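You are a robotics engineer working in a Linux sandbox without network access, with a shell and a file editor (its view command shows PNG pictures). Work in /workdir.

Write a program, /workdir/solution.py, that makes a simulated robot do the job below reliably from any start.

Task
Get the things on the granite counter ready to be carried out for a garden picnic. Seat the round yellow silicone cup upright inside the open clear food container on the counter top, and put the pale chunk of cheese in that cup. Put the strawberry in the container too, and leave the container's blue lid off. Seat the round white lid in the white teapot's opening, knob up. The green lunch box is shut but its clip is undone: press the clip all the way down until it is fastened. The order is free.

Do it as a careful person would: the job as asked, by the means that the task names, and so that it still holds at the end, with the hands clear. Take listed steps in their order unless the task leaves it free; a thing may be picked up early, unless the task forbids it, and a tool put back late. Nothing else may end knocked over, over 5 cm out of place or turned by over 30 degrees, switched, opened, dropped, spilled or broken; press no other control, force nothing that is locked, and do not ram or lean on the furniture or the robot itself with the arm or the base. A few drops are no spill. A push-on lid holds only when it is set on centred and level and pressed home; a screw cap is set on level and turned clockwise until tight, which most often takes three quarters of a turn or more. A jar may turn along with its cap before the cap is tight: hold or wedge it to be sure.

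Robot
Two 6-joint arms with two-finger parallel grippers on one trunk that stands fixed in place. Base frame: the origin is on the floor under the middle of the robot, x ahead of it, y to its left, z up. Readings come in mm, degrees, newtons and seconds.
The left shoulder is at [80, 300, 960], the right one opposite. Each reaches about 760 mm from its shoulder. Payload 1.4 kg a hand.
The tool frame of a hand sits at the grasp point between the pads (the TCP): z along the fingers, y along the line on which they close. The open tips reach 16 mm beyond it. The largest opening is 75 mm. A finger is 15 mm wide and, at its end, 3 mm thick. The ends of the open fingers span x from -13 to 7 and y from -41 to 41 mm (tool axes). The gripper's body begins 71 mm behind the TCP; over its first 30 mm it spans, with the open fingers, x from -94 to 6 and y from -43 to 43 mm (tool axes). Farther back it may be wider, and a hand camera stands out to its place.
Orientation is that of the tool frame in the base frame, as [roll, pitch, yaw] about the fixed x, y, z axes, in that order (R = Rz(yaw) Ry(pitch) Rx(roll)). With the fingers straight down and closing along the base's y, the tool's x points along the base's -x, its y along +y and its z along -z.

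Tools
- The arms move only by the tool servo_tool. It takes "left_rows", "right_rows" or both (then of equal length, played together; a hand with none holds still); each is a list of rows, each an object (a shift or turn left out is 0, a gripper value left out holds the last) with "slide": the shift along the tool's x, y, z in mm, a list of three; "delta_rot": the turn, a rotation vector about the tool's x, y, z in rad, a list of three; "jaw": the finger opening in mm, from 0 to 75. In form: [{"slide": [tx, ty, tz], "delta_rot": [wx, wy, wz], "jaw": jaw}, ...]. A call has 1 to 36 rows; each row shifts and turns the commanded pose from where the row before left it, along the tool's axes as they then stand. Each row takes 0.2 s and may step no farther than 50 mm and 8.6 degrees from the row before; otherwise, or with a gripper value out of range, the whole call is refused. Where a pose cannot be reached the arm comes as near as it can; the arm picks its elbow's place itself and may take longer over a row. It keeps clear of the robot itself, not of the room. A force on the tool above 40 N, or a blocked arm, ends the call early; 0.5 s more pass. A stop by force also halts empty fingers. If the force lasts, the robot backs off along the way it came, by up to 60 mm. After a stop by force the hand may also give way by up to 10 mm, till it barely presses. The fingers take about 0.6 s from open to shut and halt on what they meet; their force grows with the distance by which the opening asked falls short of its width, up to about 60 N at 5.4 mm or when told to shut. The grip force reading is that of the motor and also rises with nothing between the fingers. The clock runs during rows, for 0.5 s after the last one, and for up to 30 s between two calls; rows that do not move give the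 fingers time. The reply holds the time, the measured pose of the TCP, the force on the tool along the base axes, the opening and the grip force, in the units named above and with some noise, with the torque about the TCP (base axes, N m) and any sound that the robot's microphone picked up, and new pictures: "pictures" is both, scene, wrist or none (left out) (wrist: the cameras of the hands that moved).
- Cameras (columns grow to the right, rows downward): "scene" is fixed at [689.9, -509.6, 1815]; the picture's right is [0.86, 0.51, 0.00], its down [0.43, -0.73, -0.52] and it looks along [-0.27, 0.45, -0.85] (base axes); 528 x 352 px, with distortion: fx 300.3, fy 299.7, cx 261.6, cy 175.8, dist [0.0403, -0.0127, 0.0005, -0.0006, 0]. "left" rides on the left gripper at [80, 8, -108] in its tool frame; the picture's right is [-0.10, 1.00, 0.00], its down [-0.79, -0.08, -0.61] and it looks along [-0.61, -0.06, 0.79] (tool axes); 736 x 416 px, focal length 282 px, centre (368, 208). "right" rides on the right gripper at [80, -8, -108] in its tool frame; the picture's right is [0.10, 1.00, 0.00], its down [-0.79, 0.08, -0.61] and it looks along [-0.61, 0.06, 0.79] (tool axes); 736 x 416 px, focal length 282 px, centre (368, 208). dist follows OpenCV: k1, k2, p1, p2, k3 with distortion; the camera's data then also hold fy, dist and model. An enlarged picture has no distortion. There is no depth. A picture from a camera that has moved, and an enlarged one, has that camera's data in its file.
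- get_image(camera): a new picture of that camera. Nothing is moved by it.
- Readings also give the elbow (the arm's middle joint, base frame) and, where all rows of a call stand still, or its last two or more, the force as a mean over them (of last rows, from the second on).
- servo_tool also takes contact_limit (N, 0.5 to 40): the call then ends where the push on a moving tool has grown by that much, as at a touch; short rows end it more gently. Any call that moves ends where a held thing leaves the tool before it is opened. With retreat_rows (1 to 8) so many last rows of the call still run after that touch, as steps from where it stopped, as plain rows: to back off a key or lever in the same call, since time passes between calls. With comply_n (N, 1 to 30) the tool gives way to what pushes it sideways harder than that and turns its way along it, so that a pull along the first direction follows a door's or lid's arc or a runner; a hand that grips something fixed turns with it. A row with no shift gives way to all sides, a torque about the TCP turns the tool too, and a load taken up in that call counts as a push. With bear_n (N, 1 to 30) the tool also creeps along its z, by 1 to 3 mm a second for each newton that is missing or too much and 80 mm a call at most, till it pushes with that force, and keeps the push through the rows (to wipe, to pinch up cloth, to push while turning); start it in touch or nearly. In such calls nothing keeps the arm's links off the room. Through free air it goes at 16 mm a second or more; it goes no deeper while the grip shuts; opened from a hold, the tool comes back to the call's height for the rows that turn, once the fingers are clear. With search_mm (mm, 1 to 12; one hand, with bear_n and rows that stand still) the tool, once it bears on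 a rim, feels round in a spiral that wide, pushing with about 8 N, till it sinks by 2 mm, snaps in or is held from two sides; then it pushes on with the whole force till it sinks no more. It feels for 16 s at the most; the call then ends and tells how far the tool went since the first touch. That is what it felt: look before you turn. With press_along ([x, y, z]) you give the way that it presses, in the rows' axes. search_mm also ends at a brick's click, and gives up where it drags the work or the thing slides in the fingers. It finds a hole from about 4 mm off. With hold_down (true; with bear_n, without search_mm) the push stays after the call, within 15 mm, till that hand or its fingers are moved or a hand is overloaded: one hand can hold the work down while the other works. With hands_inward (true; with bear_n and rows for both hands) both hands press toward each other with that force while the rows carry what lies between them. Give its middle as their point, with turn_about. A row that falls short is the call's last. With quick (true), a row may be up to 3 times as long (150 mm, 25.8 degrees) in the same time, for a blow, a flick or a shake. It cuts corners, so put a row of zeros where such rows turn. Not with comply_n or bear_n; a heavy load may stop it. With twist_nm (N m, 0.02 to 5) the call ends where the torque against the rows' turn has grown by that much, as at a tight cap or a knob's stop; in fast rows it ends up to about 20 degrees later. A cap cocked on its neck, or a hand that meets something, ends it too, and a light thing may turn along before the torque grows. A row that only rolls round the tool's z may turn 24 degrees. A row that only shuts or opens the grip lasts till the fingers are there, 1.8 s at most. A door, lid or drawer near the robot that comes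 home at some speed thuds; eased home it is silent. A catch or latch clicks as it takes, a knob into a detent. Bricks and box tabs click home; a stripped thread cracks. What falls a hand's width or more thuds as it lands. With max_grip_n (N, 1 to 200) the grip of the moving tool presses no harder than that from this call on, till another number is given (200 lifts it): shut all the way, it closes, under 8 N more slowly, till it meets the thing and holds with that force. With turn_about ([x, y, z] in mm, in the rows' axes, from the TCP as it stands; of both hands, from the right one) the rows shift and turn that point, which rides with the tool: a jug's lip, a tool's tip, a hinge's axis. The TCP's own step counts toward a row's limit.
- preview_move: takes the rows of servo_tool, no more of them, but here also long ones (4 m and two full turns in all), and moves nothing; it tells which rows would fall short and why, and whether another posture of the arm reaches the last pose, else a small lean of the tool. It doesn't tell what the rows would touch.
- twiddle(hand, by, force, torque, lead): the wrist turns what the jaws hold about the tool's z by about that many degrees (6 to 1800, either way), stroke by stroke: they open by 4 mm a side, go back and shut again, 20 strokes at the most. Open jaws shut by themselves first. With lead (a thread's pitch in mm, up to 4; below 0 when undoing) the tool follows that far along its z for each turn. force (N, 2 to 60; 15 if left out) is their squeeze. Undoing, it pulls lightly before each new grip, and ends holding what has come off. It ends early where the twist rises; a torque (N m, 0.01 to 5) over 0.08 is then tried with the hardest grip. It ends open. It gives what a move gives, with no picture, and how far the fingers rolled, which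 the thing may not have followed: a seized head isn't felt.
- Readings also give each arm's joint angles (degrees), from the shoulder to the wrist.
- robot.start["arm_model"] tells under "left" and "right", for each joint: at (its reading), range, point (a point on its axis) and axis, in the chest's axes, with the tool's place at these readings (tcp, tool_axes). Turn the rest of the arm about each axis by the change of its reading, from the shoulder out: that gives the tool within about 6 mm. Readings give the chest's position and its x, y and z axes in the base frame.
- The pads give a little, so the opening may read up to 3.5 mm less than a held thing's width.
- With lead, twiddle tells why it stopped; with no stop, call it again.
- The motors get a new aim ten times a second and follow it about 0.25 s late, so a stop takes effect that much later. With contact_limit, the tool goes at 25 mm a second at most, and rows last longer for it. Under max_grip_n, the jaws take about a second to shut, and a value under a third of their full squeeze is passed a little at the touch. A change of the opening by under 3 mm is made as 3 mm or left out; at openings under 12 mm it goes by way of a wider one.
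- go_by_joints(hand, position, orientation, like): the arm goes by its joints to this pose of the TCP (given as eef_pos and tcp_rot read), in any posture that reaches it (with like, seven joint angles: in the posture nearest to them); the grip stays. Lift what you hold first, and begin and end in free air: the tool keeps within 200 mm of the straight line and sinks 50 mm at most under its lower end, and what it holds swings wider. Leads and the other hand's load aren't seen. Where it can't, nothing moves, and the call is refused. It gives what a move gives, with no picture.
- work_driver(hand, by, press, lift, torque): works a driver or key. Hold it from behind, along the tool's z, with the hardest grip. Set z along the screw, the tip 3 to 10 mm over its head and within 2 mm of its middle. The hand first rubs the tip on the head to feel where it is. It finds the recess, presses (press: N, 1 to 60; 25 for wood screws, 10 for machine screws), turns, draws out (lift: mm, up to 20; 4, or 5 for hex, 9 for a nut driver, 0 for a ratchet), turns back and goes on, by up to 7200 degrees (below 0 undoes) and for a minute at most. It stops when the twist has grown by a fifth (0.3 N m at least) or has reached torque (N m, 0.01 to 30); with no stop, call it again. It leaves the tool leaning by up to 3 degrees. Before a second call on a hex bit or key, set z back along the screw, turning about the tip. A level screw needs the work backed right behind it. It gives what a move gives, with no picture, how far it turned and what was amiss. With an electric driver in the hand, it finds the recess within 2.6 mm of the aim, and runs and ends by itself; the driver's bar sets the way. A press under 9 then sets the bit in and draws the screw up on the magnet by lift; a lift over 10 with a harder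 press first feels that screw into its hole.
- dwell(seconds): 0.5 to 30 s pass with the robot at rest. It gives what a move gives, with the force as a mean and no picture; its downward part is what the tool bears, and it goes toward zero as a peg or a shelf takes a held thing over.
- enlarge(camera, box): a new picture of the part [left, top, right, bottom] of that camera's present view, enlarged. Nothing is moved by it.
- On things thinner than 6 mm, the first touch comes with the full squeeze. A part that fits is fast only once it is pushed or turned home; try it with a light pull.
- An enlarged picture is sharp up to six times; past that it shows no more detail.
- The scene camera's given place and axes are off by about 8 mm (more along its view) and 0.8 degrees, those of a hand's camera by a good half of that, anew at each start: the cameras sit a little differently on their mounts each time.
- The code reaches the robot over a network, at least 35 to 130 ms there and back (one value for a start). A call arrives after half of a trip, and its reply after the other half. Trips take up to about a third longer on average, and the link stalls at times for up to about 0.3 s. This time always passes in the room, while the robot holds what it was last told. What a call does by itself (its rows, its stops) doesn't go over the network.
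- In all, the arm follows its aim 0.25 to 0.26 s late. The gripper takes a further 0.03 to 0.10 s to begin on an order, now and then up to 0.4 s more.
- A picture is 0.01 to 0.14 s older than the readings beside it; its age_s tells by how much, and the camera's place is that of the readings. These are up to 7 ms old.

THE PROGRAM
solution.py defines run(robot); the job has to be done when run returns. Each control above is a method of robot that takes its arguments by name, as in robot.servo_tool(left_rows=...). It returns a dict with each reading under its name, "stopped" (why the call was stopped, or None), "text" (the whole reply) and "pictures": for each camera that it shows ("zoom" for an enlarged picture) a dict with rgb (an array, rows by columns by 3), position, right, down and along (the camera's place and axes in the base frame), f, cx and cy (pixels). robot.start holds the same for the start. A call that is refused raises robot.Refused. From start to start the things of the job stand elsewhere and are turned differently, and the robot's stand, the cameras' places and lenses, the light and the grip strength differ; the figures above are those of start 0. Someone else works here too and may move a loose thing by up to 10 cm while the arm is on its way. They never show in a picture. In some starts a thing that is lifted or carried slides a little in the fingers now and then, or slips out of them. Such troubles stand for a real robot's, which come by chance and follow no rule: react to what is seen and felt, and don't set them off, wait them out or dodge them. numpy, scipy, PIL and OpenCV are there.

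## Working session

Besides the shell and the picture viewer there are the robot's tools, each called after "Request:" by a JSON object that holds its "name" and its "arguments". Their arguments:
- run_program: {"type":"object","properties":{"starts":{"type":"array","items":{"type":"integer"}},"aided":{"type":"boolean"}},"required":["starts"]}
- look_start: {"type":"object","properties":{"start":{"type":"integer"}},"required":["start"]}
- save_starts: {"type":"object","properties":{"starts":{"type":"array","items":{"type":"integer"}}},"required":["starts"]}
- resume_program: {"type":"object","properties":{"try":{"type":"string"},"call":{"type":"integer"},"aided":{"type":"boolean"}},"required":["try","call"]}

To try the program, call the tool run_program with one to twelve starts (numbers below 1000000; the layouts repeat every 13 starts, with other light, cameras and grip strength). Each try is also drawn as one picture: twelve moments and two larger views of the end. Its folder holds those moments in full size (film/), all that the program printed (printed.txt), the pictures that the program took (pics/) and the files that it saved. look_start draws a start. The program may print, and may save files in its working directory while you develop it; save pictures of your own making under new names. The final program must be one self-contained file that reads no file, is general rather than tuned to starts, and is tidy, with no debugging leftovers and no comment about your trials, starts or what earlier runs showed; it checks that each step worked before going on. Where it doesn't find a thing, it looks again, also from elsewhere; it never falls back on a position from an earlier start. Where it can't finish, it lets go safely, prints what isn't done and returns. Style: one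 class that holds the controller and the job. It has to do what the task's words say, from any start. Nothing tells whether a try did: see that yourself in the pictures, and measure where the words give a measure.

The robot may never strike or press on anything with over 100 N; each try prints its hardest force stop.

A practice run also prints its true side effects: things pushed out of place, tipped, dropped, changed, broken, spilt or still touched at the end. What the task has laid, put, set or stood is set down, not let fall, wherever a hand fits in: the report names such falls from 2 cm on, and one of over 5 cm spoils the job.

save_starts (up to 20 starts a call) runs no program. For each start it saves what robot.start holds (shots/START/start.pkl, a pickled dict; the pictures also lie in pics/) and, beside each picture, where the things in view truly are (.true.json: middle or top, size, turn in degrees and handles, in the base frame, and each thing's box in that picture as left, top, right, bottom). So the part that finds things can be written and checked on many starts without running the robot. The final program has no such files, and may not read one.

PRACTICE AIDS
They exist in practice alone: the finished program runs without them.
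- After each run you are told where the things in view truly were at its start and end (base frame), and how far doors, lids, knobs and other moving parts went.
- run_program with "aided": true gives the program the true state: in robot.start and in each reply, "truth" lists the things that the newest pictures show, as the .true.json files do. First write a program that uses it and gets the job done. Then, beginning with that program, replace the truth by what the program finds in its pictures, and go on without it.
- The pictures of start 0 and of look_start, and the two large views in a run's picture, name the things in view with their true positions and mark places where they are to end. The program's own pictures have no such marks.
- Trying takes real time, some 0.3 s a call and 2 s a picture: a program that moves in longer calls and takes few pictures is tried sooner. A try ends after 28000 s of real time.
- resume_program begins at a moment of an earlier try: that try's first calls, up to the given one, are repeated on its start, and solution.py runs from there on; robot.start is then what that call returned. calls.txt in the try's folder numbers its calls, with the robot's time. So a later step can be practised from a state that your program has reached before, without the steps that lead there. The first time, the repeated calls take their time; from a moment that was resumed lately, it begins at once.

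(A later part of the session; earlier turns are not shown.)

Request:
{"name": "run_program", "arguments": {"starts": [112,113,114,115,116,117,118,119,120,121,122,123], "aided": false}}

```text
start 112: the program ran to its end; ended at 754 s after 368 calls; force stops 0; side effects: none; picture: runs/084_start112/film.png
truly, at the start (base frame, mm): muffin cup middle [537.0, 102.0, 930.0], turned -162.0 degrees; food container middle [544.0, -44.0, 943.0], turned -4.0 degrees; parmesan chunk middle [404.0, 82.0, 927.0], turned 52.0 degrees; strawberry middle [426.0, 133.0, 928.0], turned 108.0 degrees; teapot lid middle [504.0, -328.0, 934.0], turned -173.0 degrees; teapot middle [686.0, -284.0, 973.0], turned -62.0 degrees; lunch box clip middle [489.0, 291.0, 976.0], turned to 90.0 degrees (shut 0.0, open 90.0); dishwasher start button middle [376.0, -525.0, 835.0], slid to -0.0 (shut 0.0, open 3.0); lunch box middle [576.0, 291.0, 936.0], turned -90.0 degrees; lunch box lid middle [577.0, 293.0, 982.0], turned to -0.0 degrees (shut 0.0, open 105.0); narrow cabinet drawer middle [581.0, 187.0, 775.0], slid to 0.0 (shut 0.0, open 400.0); dishwasher door middle [405.0, -322.0, 489.0], turned to 0.0 degrees (shut 0.0, open 88.0)
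truly, at the end (base frame, mm): muffin cup middle [563.0, -44.0, 934.0], turned 178.0 degrees; food container middle [544.0, -44.0, 943.0], turned -3.0 degrees; parmesan chunk middle [563.0, -44.0, 951.0], turned 23.0 degrees; strawberry middle [515.0, -39.0, 932.0], turned 70.0 degrees; teapot lid middle [692.0, -288.0, 1045.0], turned -153.0 degrees; teapot middle [687.0, -285.0, 973.0], turned -60.0 degrees; lunch box clip middle [501.0, 291.0, 949.0], turned to 0.0 degrees (shut 0.0, open 90.0); lunch box lid middle [578.0, 293.0, 982.0], turned to -0.0 degrees (shut 0.0, open 105.0); dishwasher start button middle [376.0, -525.0, 835.0], slid to -0.0 (shut 0.0, open 3.0); lunch box middle [577.0, 291.0, 936.0], turned -90.0 degrees; toaster lever middle [705.0, 635.0, 1023.0], slid to -0.0 (shut 0.0, open 60.0)
truly, parts that move: lunch box clip turns from 0 (shut) to 90 (open) degrees: 90 at the start, 0 to 90 on the way, 0 at the end; dishwasher start button slides from 0 (shut) to 3 (open) mm: -0 at the start, -0 to -0 on the way, -0 at the end; lunch box lid turns from 0 (shut) to 105 (open) degrees: -0 at the start, -0 to -0 on the way, -0 at the end; narrow cabinet drawer slides from 0 (shut) to 400 (open) mm: 0 at the start, 0 to 0 on the way, 0 at the end; dishwasher door turns from 0 (shut) to 88 (open) degrees: 0 at the start, 0 to 0 on the way, 0 at the end; toaster lever slides from 0 (shut) to 60 (open) mm: -0 at the start, -0 to -0 on the way, -0 at the end; toaster cancel button slides from 0 (shut) to 3 (open) mm: -0 at the start, -0 to -0 on the way, -0 at the end; toaster dial turns from 0 (shut) to 240 (open) degrees: 120 at the start, 120 to 120 on the way, 120 at the end
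Not done: the lid is not in the teapot (the lid was not found).

start 113: the program ran to its end; ended at 338 s after 191 calls; force stops 0; side effects: none; picture: runs/084_start113/film.png
truly, at the start (base frame, mm): muffin cup middle [601.0, 95.0, 930.0], turned 75.0 degrees; food container middle [575.0, -25.0, 943.0], turned -179.0 degrees; parmesan chunk middle [550.0, -133.0, 927.0], turned 112.0 degrees; strawberry middle [470.0, 9.0, 928.0], turned -108.0 degrees; teapot lid middle [497.0, -267.0, 934.0], turned 44.0 degrees; teapot middle [787.0, -275.0, 973.0], turned -67.0 degrees; lunch box clip middle [539.0, 260.0, 976.0], turned to 90.0 degrees (shut 0.0, open 90.0); dishwasher start button middle [426.0, -275.0, 835.0], slid to -0.0 (shut 0.0, open 3.0); lunch box middle [626.0, 260.0, 936.0], turned -90.0 degrees; lunch box lid middle [627.0, 262.0, 982.0], turned to -0.0 degrees (shut 0.0, open 105.0); narrow cabinet drawer middle [631.0, 437.0, 775.0], slid to 0.0 (shut 0.0, open 400.0)
truly, at the end (base frame, mm): muffin cup middle [596.0, -32.0, 934.0], turned 61.0 degrees; food container middle [575.0, -25.0, 943.0], turned -178.0 degrees; parmesan chunk middle [595.0, -33.0, 950.0], turned 100.0 degrees; strawberry middle [559.0, -3.0, 932.0], turned -96.0 degrees; teapot lid middle [786.0, -276.0, 1043.0], turned 66.0 degrees; teapot middle [786.0, -275.0, 973.0], turned -68.0 degrees; lunch box clip middle [554.0, 260.0, 949.0], turned to 0.0 degrees (shut 0.0, open 90.0); dishwasher start button middle [426.0, -275.0, 835.0], slid to -0.0 (shut 0.0, open 3.0); lunch box lid middle [631.0, 262.0, 982.0], turned to -0.0 degrees (shut 0.0, open 105.0); lunch box middle [630.0, 260.0, 936.0], turned -90.0 degrees; narrow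 cabinet drawer middle [631.0, 437.0, 775.0], slid to 0.0 (shut 0.0, open 400.0)
truly, parts that move: lunch box clip turns from 0 (shut) to 90 (open) degrees: 90 at the start, 0 to 90 on the way, 0 at the end; dishwasher start button slides from 0 (shut) to 3 (open) mm: -0 at the start, -0 to -0 on the way, -0 at the end; lunch box lid turns from 0 (shut) to 105 (open) degrees: -0 at the start, -0 to -0 on the way, -0 at the end; narrow cabinet drawer slides from 0 (shut) to 400 (open) mm: 0 at the start, 0 to 0 on the way, 0 at the end; garbage disposal switch turns from -24 (shut) to 24 (open) degrees: -24 at the start, -24 to -24 on the way, -24 at the end

start 114: the program ran to its end; ended at 374 s after 205 calls; force stops 0; side effects: none; picture: runs/084_start114/film.png
truly, at the start (base frame, mm): muffin cup middle [566.0, 143.0, 930.0], turned -14.0 degrees; food container middle [533.0, 28.0, 943.0], turned 4.0 degrees; parmesan chunk middle [417.0, 89.0, 927.0], turned 14.0 degrees; strawberry middle [426.0, 211.0, 928.0], turned 43.0 degrees; teapot lid middle [461.0, -122.0, 934.0], turned -74.0 degrees; teapot middle [676.0, -324.0, 973.0], turned -158.0 degrees; lunch box clip middle [489.0, 321.0, 976.0], turned to 90.0 degrees (shut 0.0, open 90.0); lunch box middle [576.0, 321.0, 936.0], turned -90.0 degrees; lunch box lid middle [577.0, 323.0, 982.0], turned to -0.0 degrees (shut 0.0, open 105.0); narrow cabinet drawer middle [581.0, 487.0, 775.0], slid to 0.0 (shut 0.0, open 400.0)
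truly, at the end (base frame, mm): muffin cup middle [556.0, 30.0, 934.0], turned -12.0 degrees; food container middle [534.0, 28.0, 943.0], turned 4.0 degrees; parmesan chunk middle [555.0, 29.0, 947.0], turned 32.0 degrees; strawberry middle [500.0, 24.0, 932.0], turned 57.0 degrees; teapot lid middle [676.0, -325.0, 1043.0], turned -53.0 degrees; teapot middle [676.0, -324.0, 973.0], turned -158.0 degrees; lunch box clip middle [501.0, 321.0, 949.0], turned to -0.0 degrees (shut 0.0, open 90.0); lunch box lid middle [578.0, 323.0, 982.0], turned to -0.0 degrees (shut 0.0, open 105.0); lunch box middle [577.0, 321.0, 936.0], turned -90.0 degrees
truly, parts that move: lunch box clip turns from 0 (shut) to 90 (open) degrees: 90 at the start, -0 to 90 on the way, -0 at the end; lunch box lid turns from 0 (shut) to 105 (open) degrees: -0 at the start, -0 to -0 on the way, -0 at the end; narrow cabinet drawer slides from 0 (shut) to 400 (open) mm: 0 at the start, 0 to 0 on the way, 0 at the end; garbage disposal switch turns from -24 (shut) to 24 (open) degrees: -24 at the start, -24 to -24 on the way, -24 at the end

start 115: the program ran to its end; ended at 315 s after 190 calls; force stops 0; side effects: none; picture: runs/084_start115/film.png
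truly, at the start (base frame, mm): muffin cup middle [516.0, 189.0, 930.0], turned -91.0 degrees; food container middle [576.0, 64.0, 943.0], turned -79.0 degrees; parmesan chunk middle [526.0, -71.0, 927.0], turned 74.0 degrees; strawberry middle [412.0, 180.0, 928.0], turned -48.0 degrees; teapot lid middle [420.0, -165.0, 934.0], turned 12.0 degrees; teapot middle [694.0, -266.0, 973.0], turned -162.0 degrees; lunch box clip middle [489.0, 360.0, 976.0], turned to 90.0 degrees (shut 0.0, open 90.0); dishwasher start button middle [376.0, -325.0, 835.0], slid to -0.0 (shut 0.0, open 3.0); lunch box middle [576.0, 360.0, 936.0], turned -90.0 degrees; lunch box lid middle [577.0, 362.0, 982.0], turned to -0.0 degrees (shut 0.0, open 105.0); narrow cabinet drawer middle [581.0, 387.0, 775.0], slid to 0.0 (shut 0.0, open 400.0); dishwasher door middle [405.0, -122.0, 489.0], turned to 0.0 degrees (shut 0.0, open 88.0)
truly, at the end (base frame, mm): muffin cup middle [572.0, 61.0, 934.0], turned -102.0 degrees; food container middle [576.0, 64.0, 943.0], turned -79.0 degrees; parmesan chunk middle [571.0, 60.0, 947.0], turned 32.0 degrees; strawberry middle [606.0, 37.0, 932.0], turned -44.0 degrees; teapot lid middle [693.0, -266.0, 1043.0], turned 2.0 degrees; teapot middle [694.0, -266.0, 973.0], turned -162.0 degrees; lunch box clip middle [519.0, 361.0, 949.0], turned to -0.0 degrees (shut 0.0, open 90.0); lunch box lid middle [596.0, 354.0, 982.0], turned to -0.0 degrees (shut 0.0, open 105.0); lunch box middle [595.0, 352.0, 936.0], turned -97.0 degrees
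truly, parts that move: lunch box clip turns from 0 (shut) to 90 (open) degrees: 90 at the start, -0 to 90 on the way, -0 at the end; dishwasher start button slides from 0 (shut) to 3 (open) mm: -0 at the start, -0 to -0 on the way, -0 at the end; lunch box lid turns from 0 (shut) to 105 (open) degrees: -0 at the start, -0 to -0 on the way, -0 at the end; narrow cabinet drawer slides from 0 (shut) to 400 (open) mm: 0 at the start, 0 to 0 on the way, 0 at the end; dishwasher door turns from 0 (shut) to 88 (open) degrees: 0 at the start, 0 to 0 on the way, 0 at the end; double wall cupboard right door turns from 0 (shut) to 105 (open) degrees: 0 at the start, 0 to 0 on the way, 0 at the end; garbage disposal switch turns from -24 (shut) to 24 (open) degrees: -24 at the start, -24 to -24 on the way, -24 at the end; toaster cancel button slides from 0 (shut) to 3 (open) mm: -0 at the start, -0 to -0 on the way, -0 at the end

start 116: the program ran to its end; ended at 535 s after 294 calls; force stops 0; side effects: none; picture: runs/084_start116/film.png
truly, at the start (base frame, mm): muffin cup middle [577.0, 188.0, 930.0], turned 142.0 degrees; food container middle [726.0, -9.0, 943.0], turned -11.0 degrees; parmesan chunk middle [602.0, 15.0, 927.0], turned 77.0 degrees; strawberry middle [629.0, 105.0, 928.0], turned -16.0 degrees; teapot lid middle [570.0, -153.0, 934.0], turned 100.0 degrees; teapot middle [721.0, -330.0, 973.0], turned 4.0 degrees; lunch box clip middle [639.0, 319.0, 976.0], turned to 90.0 degrees (shut 0.0, open 90.0); dishwasher start button middle [526.0, -275.0, 835.0], slid to -0.0 (shut 0.0, open 3.0); lunch box middle [726.0, 319.0, 936.0], turned -90.0 degrees; lunch box lid middle [727.0, 321.0, 982.0], turned to -0.0 degrees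 (shut 0.0, open 105.0); narrow cabinet drawer middle [731.0, 437.0, 775.0], slid to 0.0 (shut 0.0, open 400.0)
truly, at the end (base frame, mm): muffin cup middle [730.0, -2.0, 934.0], turned 86.0 degrees; food container middle [709.0, 3.0, 943.0], turned -11.0 degrees; parmesan chunk middle [730.0, -1.0, 950.0], turned 104.0 degrees; strawberry middle [677.0, 11.0, 932.0], turned -119.0 degrees; teapot lid middle [727.0, -328.0, 1043.0], turned 97.0 degrees; teapot middle [722.0, -329.0, 973.0], turned 5.0 degrees; lunch box clip middle [663.0, 319.0, 949.0], turned to 0.0 degrees (shut 0.0, open 90.0); dishwasher start button middle [526.0, -275.0, 835.0], slid to -0.0 (shut 0.0, open 3.0); lunch box lid middle [740.0, 322.0, 982.0], turned to -0.0 degrees (shut 0.0, open 105.0); lunch box middle [739.0, 319.0, 936.0], turned -90.0 degrees
truly, parts that move: lunch box clip turns from 0 (shut) to 90 (open) degrees: 90 at the start, -0 to 90 on the way, 0 at the end; dishwasher start button slides from 0 (shut) to 3 (open) mm: -0 at the start, -0 to -0 on the way, -0 at the end; lunch box lid turns from 0 (shut) to 105 (open) degrees: -0 at the start, -0 to -0 on the way, -0 at the end; narrow cabinet drawer slides from 0 (shut) to 400 (open) mm: 0 at the start, 0 to 0 on the way, 0 at the end; dishwasher door turns from 0 (shut) to 88 (open) degrees: 0 at the start, 0 to 0 on the way, 0 at the end

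start 117: the program ran to its end; ended at 331 s after 204 calls; force stops 0; side effects: none; picture: runs/084_start117/film.png
truly, at the start (base frame, mm): muffin cup middle [577.0, 217.0, 930.0], turned -76.0 degrees; food container middle [566.0, 98.0, 943.0], turned -165.0 degrees; parmesan chunk middle [406.0, 77.0, 927.0], turned -130.0 degrees; strawberry middle [430.0, 295.0, 928.0], turned 155.0 degrees; teapot lid middle [408.0, -32.0, 934.0], turned -101.0 degrees; teapot middle [615.0, -295.0, 973.0], turned 179.0 degrees; lunch box clip middle [489.0, 383.0, 976.0], turned to 90.0 degrees (shut 0.0, open 90.0); dishwasher start button middle [376.0, -325.0, 835.0], slid to -0.0 (shut 0.0, open 3.0); lunch box middle [576.0, 383.0, 936.0], turned -90.0 degrees; lunch box lid middle [577.0, 385.0, 982.0], turned to -0.0 degrees (shut 0.0, open 105.0); narrow cabinet drawer middle [581.0, 387.0, 775.0], slid to 0.0 (shut 0.0, open 400.0); dishwasher door middle [405.0, -122.0, 489.0], turned to 0.0 degrees (shut 0.0, open 88.0)
truly, at the end (base frame, mm): muffin cup middle [590.0, 99.0, 934.0], turned -69.0 degrees; food container middle [568.0, 102.0, 943.0], turned -165.0 degrees; parmesan chunk middle [589.0, 100.0, 950.0], turned -107.0 degrees; strawberry middle [544.0, 98.0, 932.0], turned 170.0 degrees; teapot lid middle [614.0, -294.0, 1043.0], turned -111.0 degrees; teapot middle [615.0, -295.0, 973.0], turned 179.0 degrees; lunch box clip middle [501.0, 383.0, 949.0], turned to -0.0 degrees (shut 0.0, open 90.0); lunch box lid middle [578.0, 385.0, 982.0], turned to -0.0 degrees (shut 0.0, open 105.0); lunch box middle [577.0, 383.0, 936.0], turned -90.0 degrees
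truly, parts that move: lunch box clip turns from 0 (shut) to 90 (open) degrees: 90 at the start, -0 to 90 on the way, -0 at the end; dishwasher start button slides from 0 (shut) to 3 (open) mm: -0 at the start, -0 to -0 on the way, -0 at the end; lunch box lid turns from 0 (shut) to 105 (open) degrees: -0 at the start, -0 to -0 on the way, -0 at the end; narrow cabinet drawer slides from 0 (shut) to 400 (open) mm: 0 at the start, 0 to 0 on the way, 0 at the end; dishwasher door turns from 0 (shut) to 88 (open) degrees: 0 at the start, 0 to 0 on the way, 0 at the end; garbage disposal switch turns from -24 (shut) to 24 (open) degrees: -24 at the start, -24 to -24 on the way, -24 at the end; toaster cancel button slides from 0 (shut) to 3 (open) mm: -0 at the start, -0 to -0 on the way, -0 at the end

start 118: the program ran to its end; ended at 399 s after 217 calls; force stops 0; side effects: none; picture: runs/084_start118/film.png
truly, at the start (base frame, mm): muffin cup middle [635.0, 82.0, 930.0], turned -5.0 degrees; food container middle [617.0, -63.0, 943.0], turned 173.0 degrees; parmesan chunk middle [506.0, -62.0, 927.0], turned 11.0 degrees; strawberry middle [440.0, 66.0, 928.0], turned -36.0 degrees; teapot lid middle [515.0, -283.0, 934.0], turned -9.0 degrees; teapot middle [749.0, -286.0, 973.0], turned -57.0 degrees; lunch box clip middle [539.0, 252.0, 976.0], turned to 90.0 degrees (shut 0.0, open 90.0); dishwasher start button middle [426.0, -575.0, 835.0], slid to -0.0 (shut 0.0, open 3.0); lunch box middle [626.0, 252.0, 936.0], turned -90.0 degrees; lunch box lid middle [627.0, 254.0, 982.0], turned to -0.0 degrees (shut 0.0, open 105.0); narrow cabinet drawer middle [631.0, 137.0, 775.0], slid to 0.0 (shut 0.0, open 400.0); dishwasher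 door middle [455.0, -372.0, 489.0], turned to 0.0 degrees (shut 0.0, open 88.0)
truly, at the end (base frame, mm): muffin cup middle [637.0, -71.0, 934.0], turned -17.0 degrees; food container middle [617.0, -63.0, 943.0], turned 173.0 degrees; parmesan chunk middle [635.0, -72.0, 947.0], turned 29.0 degrees; strawberry middle [600.0, -44.0, 932.0], turned -52.0 degrees; teapot lid middle [751.0, -292.0, 1043.0], turned 14.0 degrees; teapot middle [751.0, -287.0, 973.0], turned -54.0 degrees; lunch box clip middle [550.0, 252.0, 949.0], turned to 0.0 degrees (shut 0.0, open 90.0); dishwasher start button middle [426.0, -575.0, 835.0], slid to -0.0 (shut 0.0, open 3.0); lunch box lid middle [627.0, 254.0, 982.0], turned to -0.0 degrees (shut 0.0, open 105.0); lunch box middle [626.0, 252.0, 936.0], turned -90.0 degrees; toaster dial middle [660.0, 619.0, 961.0], turned to 120.0 degrees (shut 0.0, open 240.0)
truly, parts that move: lunch box clip turns from 0 (shut) to 90 (open) degrees: 90 at the start, 0 to 90 on the way, 0 at the end; dishwasher start button slides from 0 (shut) to 3 (open) mm: -0 at the start, -0 to -0 on the way, -0 at the end; lunch box lid turns from 0 (shut) to 105 (open) degrees: -0 at the start, -0 to -0 on the way, -0 at the end; narrow cabinet drawer slides from 0 (shut) to 400 (open) mm: 0 at the start, 0 to 0 on the way, 0 at the end; dishwasher door turns from 0 (shut) to 88 (open) degrees: 0 at the start, 0 to 0 on the way, 0 at the end; toaster dial turns from 0 (shut) to 240 (open) degrees: 120 at the start, 120 to 120 on the way, 120 at the end; toaster cancel button slides from 0 (shut) to 3 (open) mm: -0 at the start, -0 to -0 on the way, -0 at the end; garbage disposal switch turns from -24 (shut) to 24 (open) degrees: -24 at the start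, -24 to -24 on the way, -24 at the end

start 119: the program ran to its end; ended at 505 s after 284 calls; force stops 0; side effects: none; picture: runs/084_start119/film.png
truly, at the start (base frame, mm): muffin cup middle [481.0, 166.0, 930.0], turned -85.0 degrees; food container middle [579.0, -34.0, 943.0], turned 7.0 degrees; parmesan chunk middle [436.0, -98.0, 927.0], turned -79.0 degrees; strawberry middle [559.0, 67.0, 928.0], turned 6.0 degrees; teapot lid middle [467.0, -288.0, 934.0], turned 110.0 degrees; teapot middle [752.0, -237.0, 973.0], turned 20.0 degrees; lunch box clip middle [539.0, 264.0, 976.0], turned to 90.0 degrees (shut 0.0, open 90.0); dishwasher start button middle [426.0, -475.0, 835.0], slid to -0.0 (shut 0.0, open 3.0); lunch box middle [626.0, 264.0, 936.0], turned -90.0 degrees; lunch box lid middle [627.0, 266.0, 982.0], turned to -0.0 degrees (shut 0.0, open 105.0); narrow cabinet drawer middle [631.0, 237.0, 775.0], slid to 0.0 (shut 0.0, open 400.0); dishwasher door middle [455.0, -272.0, 489.0], turned to 0.0 degrees (shut 0.0, open 88.0)
truly, at the end (base frame, mm): muffin cup middle [601.0, -47.0, 934.0], turned -133.0 degrees; food container middle [583.0, -40.0, 943.0], turned 7.0 degrees; parmesan chunk middle [600.0, -45.0, 945.0], turned -28.0 degrees; strawberry middle [553.0, -29.0, 932.0], turned 22.0 degrees; teapot lid middle [754.0, -233.0, 1043.0], turned 129.0 degrees; teapot middle [752.0, -237.0, 973.0], turned 20.0 degrees; lunch box clip middle [555.0, 264.0, 949.0], turned to 0.0 degrees (shut 0.0, open 90.0); dishwasher start button middle [426.0, -475.0, 835.0], slid to -0.0 (shut 0.0, open 3.0); lunch box lid middle [632.0, 266.0, 982.0], turned to -0.0 degrees (shut 0.0, open 105.0);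 lunch box middle [632.0, 264.0, 936.0], turned -90.0 degrees
truly, parts that move: lunch box clip turns from 0 (shut) to 90 (open) degrees: 90 at the start, 0 to 90 on the way, 0 at the end; dishwasher start button slides from 0 (shut) to 3 (open) mm: -0 at the start, -0 to -0 on the way, -0 at the end; lunch box lid turns from 0 (shut) to 105 (open) degrees: -0 at the start, -0 to -0 on the way, -0 at the end; narrow cabinet drawer slides from 0 (shut) to 400 (open) mm: 0 at the start, 0 to 0 on the way, 0 at the end; dishwasher door turns from 0 (shut) to 88 (open) degrees: 0 at the start, 0 to 0 on the way, 0 at the end; toaster cancel button slides from 0 (shut) to 3 (open) mm: -0 at the start, -0 to -0 on the way, -0 at the end

start 120: the program ran to its end; ended at 361 s after 211 calls; force stops 0; side effects: none; picture: runs/084_start120/film.png
truly, at the start (base frame, mm): muffin cup middle [531.0, 244.0, 930.0], turned -18.0 degrees; food container middle [662.0, 124.0, 943.0], turned 115.0 degrees; parmesan chunk middle [520.0, 51.0, 927.0], turned -31.0 degrees; strawberry middle [467.0, 134.0, 928.0], turned 0.0 degrees; teapot lid middle [419.0, -221.0, 934.0], turned -2.0 degrees; teapot middle [679.0, -236.0, 973.0], turned -53.0 degrees; lunch box clip middle [591.0, 360.0, 976.0], turned to 90.0 degrees (shut 0.0, open 90.0); dishwasher start button middle [326.0, -275.0, 835.0], slid to -0.0 (shut 0.0, open 3.0); narrow cabinet drawer middle [531.0, 437.0, 775.0], slid to 0.0 (shut 0.0, open 400.0); lunch box lid middle [679.0, 362.0, 982.0], turned to -0.0 degrees (shut 0.0, open 105.0); lunch box middle [678.0, 360.0, 936.0], turned -90.0 degrees
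truly, at the end (base frame, mm): muffin cup middle [668.0, 105.0, 934.0], turned -7.0 degrees; food container middle [662.0, 124.0, 943.0], turned 116.0 degrees; parmesan chunk middle [667.0, 105.0, 947.0], turned -4.0 degrees; strawberry middle [667.0, 148.0, 932.0], turned -1.0 degrees; teapot lid middle [685.0, -239.0, 1043.0], turned -38.0 degrees; teapot middle [680.0, -238.0, 973.0], turned -51.0 degrees; lunch box clip middle [608.0, 360.0, 949.0], turned to 0.0 degrees (shut 0.0, open 90.0); lunch box lid middle [685.0, 362.0, 982.0], turned to -0.0 degrees (shut 0.0, open 105.0); lunch box middle [685.0, 360.0, 936.0], turned -90.0 degrees
truly, parts that move: lunch box clip turns from 0 (shut) to 90 (open) degrees: 90 at the start, -0 to 90 on the way, 0 at the end; dishwasher start button slides from 0 (shut) to 3 (open) mm: -0 at the start, -0 to -0 on the way, -0 at the end; narrow cabinet drawer slides from 0 (shut) to 400 (open) mm: 0 at the start, 0 to 0 on the way, 0 at the end; lunch box lid turns from 0 (shut) to 105 (open) degrees: -0 at the start, -0 to -0 on the way, -0 at the end; sink tip-out front turns from 0 (shut) to 38 (open) degrees: -0 at the start, -0 to -0 on the way, -0 at the end; garbage disposal switch turns from -24 (shut) to 24 (open) degrees: -24 at the start, -24 to -24 on the way, -24 at the end

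start 121: the program ran to its end; ended at 308 s after 179 calls; force stops 0; side effects: none; picture: runs/084_start121/film.png
truly, at the start (base frame, mm): muffin cup middle [490.0, 100.0, 930.0], turned 100.0 degrees; food container middle [619.0, -80.0, 943.0], turned -85.0 degrees; parmesan chunk middle [432.0, -13.0, 927.0], turned 89.0 degrees; strawberry middle [509.0, -24.0, 928.0], turned 119.0 degrees; teapot lid middle [470.0, -195.0, 934.0], turned -55.0 degrees; teapot middle [698.0, -313.0, 973.0], turned -114.0 degrees; lunch box clip middle [539.0, 234.0, 976.0], turned to 90.0 degrees (shut 0.0, open 90.0); dishwasher start button middle [426.0, -475.0, 835.0], slid to -0.0 (shut 0.0, open 3.0); lunch box middle [626.0, 234.0, 936.0], turned -90.0 degrees; lunch box lid middle [627.0, 236.0, 982.0], turned to -0.0 degrees (shut 0.0, open 105.0); narrow cabinet drawer middle [631.0, 237.0, 775.0], slid to 0.0 (shut 0.0, open 400.0); dishwasher door middle [455.0, -272.0, 489.0], turned to 0.0 degrees (shut 0.0, open 88.0)
truly, at the end (base frame, mm): muffin cup middle [620.0, -64.0, 934.0], turned 86.0 degrees; food container middle [619.0, -80.0, 943.0], turned -85.0 degrees; parmesan chunk middle [620.0, -64.0, 951.0], turned 108.0 degrees; strawberry middle [640.0, -108.0, 932.0], turned 89.0 degrees; teapot lid middle [694.0, -314.0, 1043.0], turned -70.0 degrees; teapot middle [698.0, -313.0, 973.0], turned -114.0 degrees; lunch box clip middle [550.0, 234.0, 949.0], turned to 0.0 degrees (shut 0.0, open 90.0); dishwasher start button middle [426.0, -475.0, 835.0], slid to -0.0 (shut 0.0, open 3.0); lunch box lid middle [627.0, 236.0, 982.0], turned to -0.0 degrees (shut 0.0, open 105.0); lunch box middle [626.0, 234.0,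 936.0], turned -90.0 degrees
truly, parts that move: lunch box clip turns from 0 (shut) to 90 (open) degrees: 90 at the start, -0 to 90 on the way, 0 at the end; dishwasher start button slides from 0 (shut) to 3 (open) mm: -0 at the start, -0 to -0 on the way, -0 at the end; lunch box lid turns from 0 (shut) to 105 (open) degrees: -0 at the start, -0 to -0 on the way, -0 at the end; narrow cabinet drawer slides from 0 (shut) to 400 (open) mm: 0 at the start, 0 to 0 on the way, 0 at the end; dishwasher door turns from 0 (shut) to 88 (open) degrees: 0 at the start, 0 to 0 on the way, 0 at the end; toaster cancel button slides from 0 (shut) to 3 (open) mm: -0 at the start, -0 to -0 on the way, -0 at the end; garbage disposal switch turns from -24 (shut) to 24 (open) degrees: -24 at the start, -24 to -24 on the way, -24 at the end

start 122: the program ran to its end; ended at 727 s after 333 calls; force stops 0; side effects: none; picture: runs/084_start122/film.png
truly, at the start (base frame, mm): muffin cup middle [650.0, 190.0, 930.0], turned 46.0 degrees; food container middle [616.0, 47.0, 943.0], turned -161.0 degrees; parmesan chunk middle [454.0, 131.0, 927.0], turned -176.0 degrees; strawberry middle [453.0, 232.0, 928.0], turned -64.0 degrees; teapot lid middle [507.0, -127.0, 934.0], turned -154.0 degrees; teapot middle [650.0, -166.0, 973.0], turned -90.0 degrees; lunch box clip middle [539.0, 370.0, 976.0], turned to 90.0 degrees (shut 0.0, open 90.0); dishwasher start button middle [426.0, -325.0, 835.0], slid to -0.0 (shut 0.0, open 3.0); lunch box middle [626.0, 370.0, 936.0], turned -90.0 degrees; lunch box lid middle [627.0, 372.0, 982.0], turned to -0.0 degrees (shut 0.0, open 105.0); narrow cabinet drawer middle [631.0, 387.0, 775.0], slid to 0.0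 (shut 0.0, open 400.0)
truly, at the end (base frame, mm): muffin cup middle [628.0, 61.0, 934.0], turned 18.0 degrees; food container middle [616.0, 47.0, 943.0], turned -162.0 degrees; parmesan chunk middle [628.0, 60.0, 951.0], turned 140.0 degrees; strawberry middle [659.0, 33.0, 933.0], turned -44.0 degrees; teapot lid middle [616.0, -207.0, 1045.0], turned -159.0 degrees; teapot middle [609.0, -205.0, 973.0], turned -89.0 degrees; lunch box clip middle [551.0, 370.0, 949.0], turned to -0.0 degrees (shut 0.0, open 90.0); dishwasher start button middle [426.0, -325.0, 835.0], slid to -0.0 (shut 0.0, open 3.0); lunch box lid middle [628.0, 372.0, 982.0], turned to -0.0 degrees (shut 0.0, open 105.0); lunch box middle [627.0, 370.0, 936.0], turned -90.0 degrees
truly, parts that move: lunch box clip turns from 0 (shut) to 90 (open) degrees: 90 at the start, -0 to 90 on the way, -0 at the end; dishwasher start button slides from 0 (shut) to 3 (open) mm: -0 at the start, -0 to -0 on the way, -0 at the end; lunch box lid turns from 0 (shut) to 105 (open) degrees: -0 at the start, -0 to -0 on the way, -0 at the end; narrow cabinet drawer slides from 0 (shut) to 400 (open) mm: 0 at the start, 0 to 0 on the way, 0 at the end; garbage disposal switch turns from -24 (shut) to 24 (open) degrees: -24 at the start, -24 to -24 on the way, -24 at the end; toaster cancel button slides from 0 (shut) to 3 (open) mm: -0 at the start, -0 to -0 on the way, -0 at the end
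Not done: the lid is not in the teapot (the lid was not found).

start 123: the program ran to its end; ended at 318 s after 184 calls; force stops 0; side effects: none; picture: runs/084_start123/film.png
truly, at the start (base frame, mm): muffin cup middle [601.0, 159.0, 930.0], turned 20.0 degrees; food container middle [552.0, 43.0, 943.0], turned -8.0 degrees; parmesan chunk middle [415.0, 53.0, 927.0], turned 166.0 degrees; strawberry middle [408.0, 195.0, 928.0], turned -22.0 degrees; teapot lid middle [467.0, -99.0, 934.0], turned 7.0 degrees; teapot middle [682.0, -249.0, 973.0], turned 25.0 degrees; lunch box clip middle [489.0, 367.0, 976.0], turned to 90.0 degrees (shut 0.0, open 90.0); dishwasher start button middle [376.0, -325.0, 835.0], slid to -0.0 (shut 0.0, open 3.0); lunch box middle [576.0, 367.0, 936.0], turned -90.0 degrees; lunch box lid middle [577.0, 369.0, 982.0], turned to -0.0 degrees (shut 0.0, open 105.0); narrow cabinet drawer middle [581.0, 387.0, 775.0], slid to 0.0 (shut 0.0, open 400.0); dishwasher door middle [405.0, -122.0, 489.0], turned to 0.0 degrees (shut 0.0, open 88.0)
truly, at the end (base frame, mm): muffin cup middle [575.0, 40.0, 934.0], turned 18.0 degrees; food container middle [551.0, 43.0, 943.0], turned -8.0 degrees; parmesan chunk middle [575.0, 40.0, 949.0], turned 150.0 degrees; strawberry middle [529.0, 47.0, 932.0], turned -18.0 degrees; teapot lid middle [687.0, -247.0, 1043.0], turned -6.0 degrees; teapot middle [682.0, -249.0, 973.0], turned 24.0 degrees; lunch box clip middle [506.0, 367.0, 949.0], turned to 0.0 degrees (shut 0.0, open 90.0); lunch box lid middle [583.0, 369.0, 982.0], turned to -0.0 degrees (shut 0.0, open 105.0); dishwasher start button middle [376.0, -325.0, 835.0], slid to -0.0 (shut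 0.0, open 3.0); lunch box middle [582.0, 367.0, 936.0], turned -90.0 degrees
truly, parts that move: lunch box clip turns from 0 (shut) to 90 (open) degrees: 90 at the start, 0 to 90 on the way, 0 at the end; dishwasher start button slides from 0 (shut) to 3 (open) mm: -0 at the start, -0 to -0 on the way, -0 at the end; lunch box lid turns from 0 (shut) to 105 (open) degrees: -0 at the start, -0 to -0 on the way, -0 at the end; narrow cabinet drawer slides from 0 (shut) to 400 (open) mm: 0 at the start, 0 to 0 on the way, 0 at the end; dishwasher door turns from 0 (shut) to 88 (open) degrees: 0 at the start, 0 to 0 on the way, 0 at the end; garbage disposal switch turns from -24 (shut) to 24 (open) degrees: -24 at the start, -24 to -24 on the way, -24 at the end; toaster cancel button slides from 0 (shut) to 3 (open) mm: -0 at the start, -0 to -0 on the way, -0 at the end
```

```bash
cd /workdir; ls runs/084_start112 runs/084_start122; cat runs/084_start112/printed.txt; cat runs/084_start122/printed.txt; ls runs/084_start112/pics | wc -l
```

```text
runs/084_start112:
calls.txt
film
film.png
pics
printed.txt
solution.py

runs/084_start122:
calls.txt
film
film.png
pics
printed.txt
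solution.py
Not done: the lid is not in the teapot (the lid was not found).
Not done: the lid is not in the teapot (the lid was not found).
228
```

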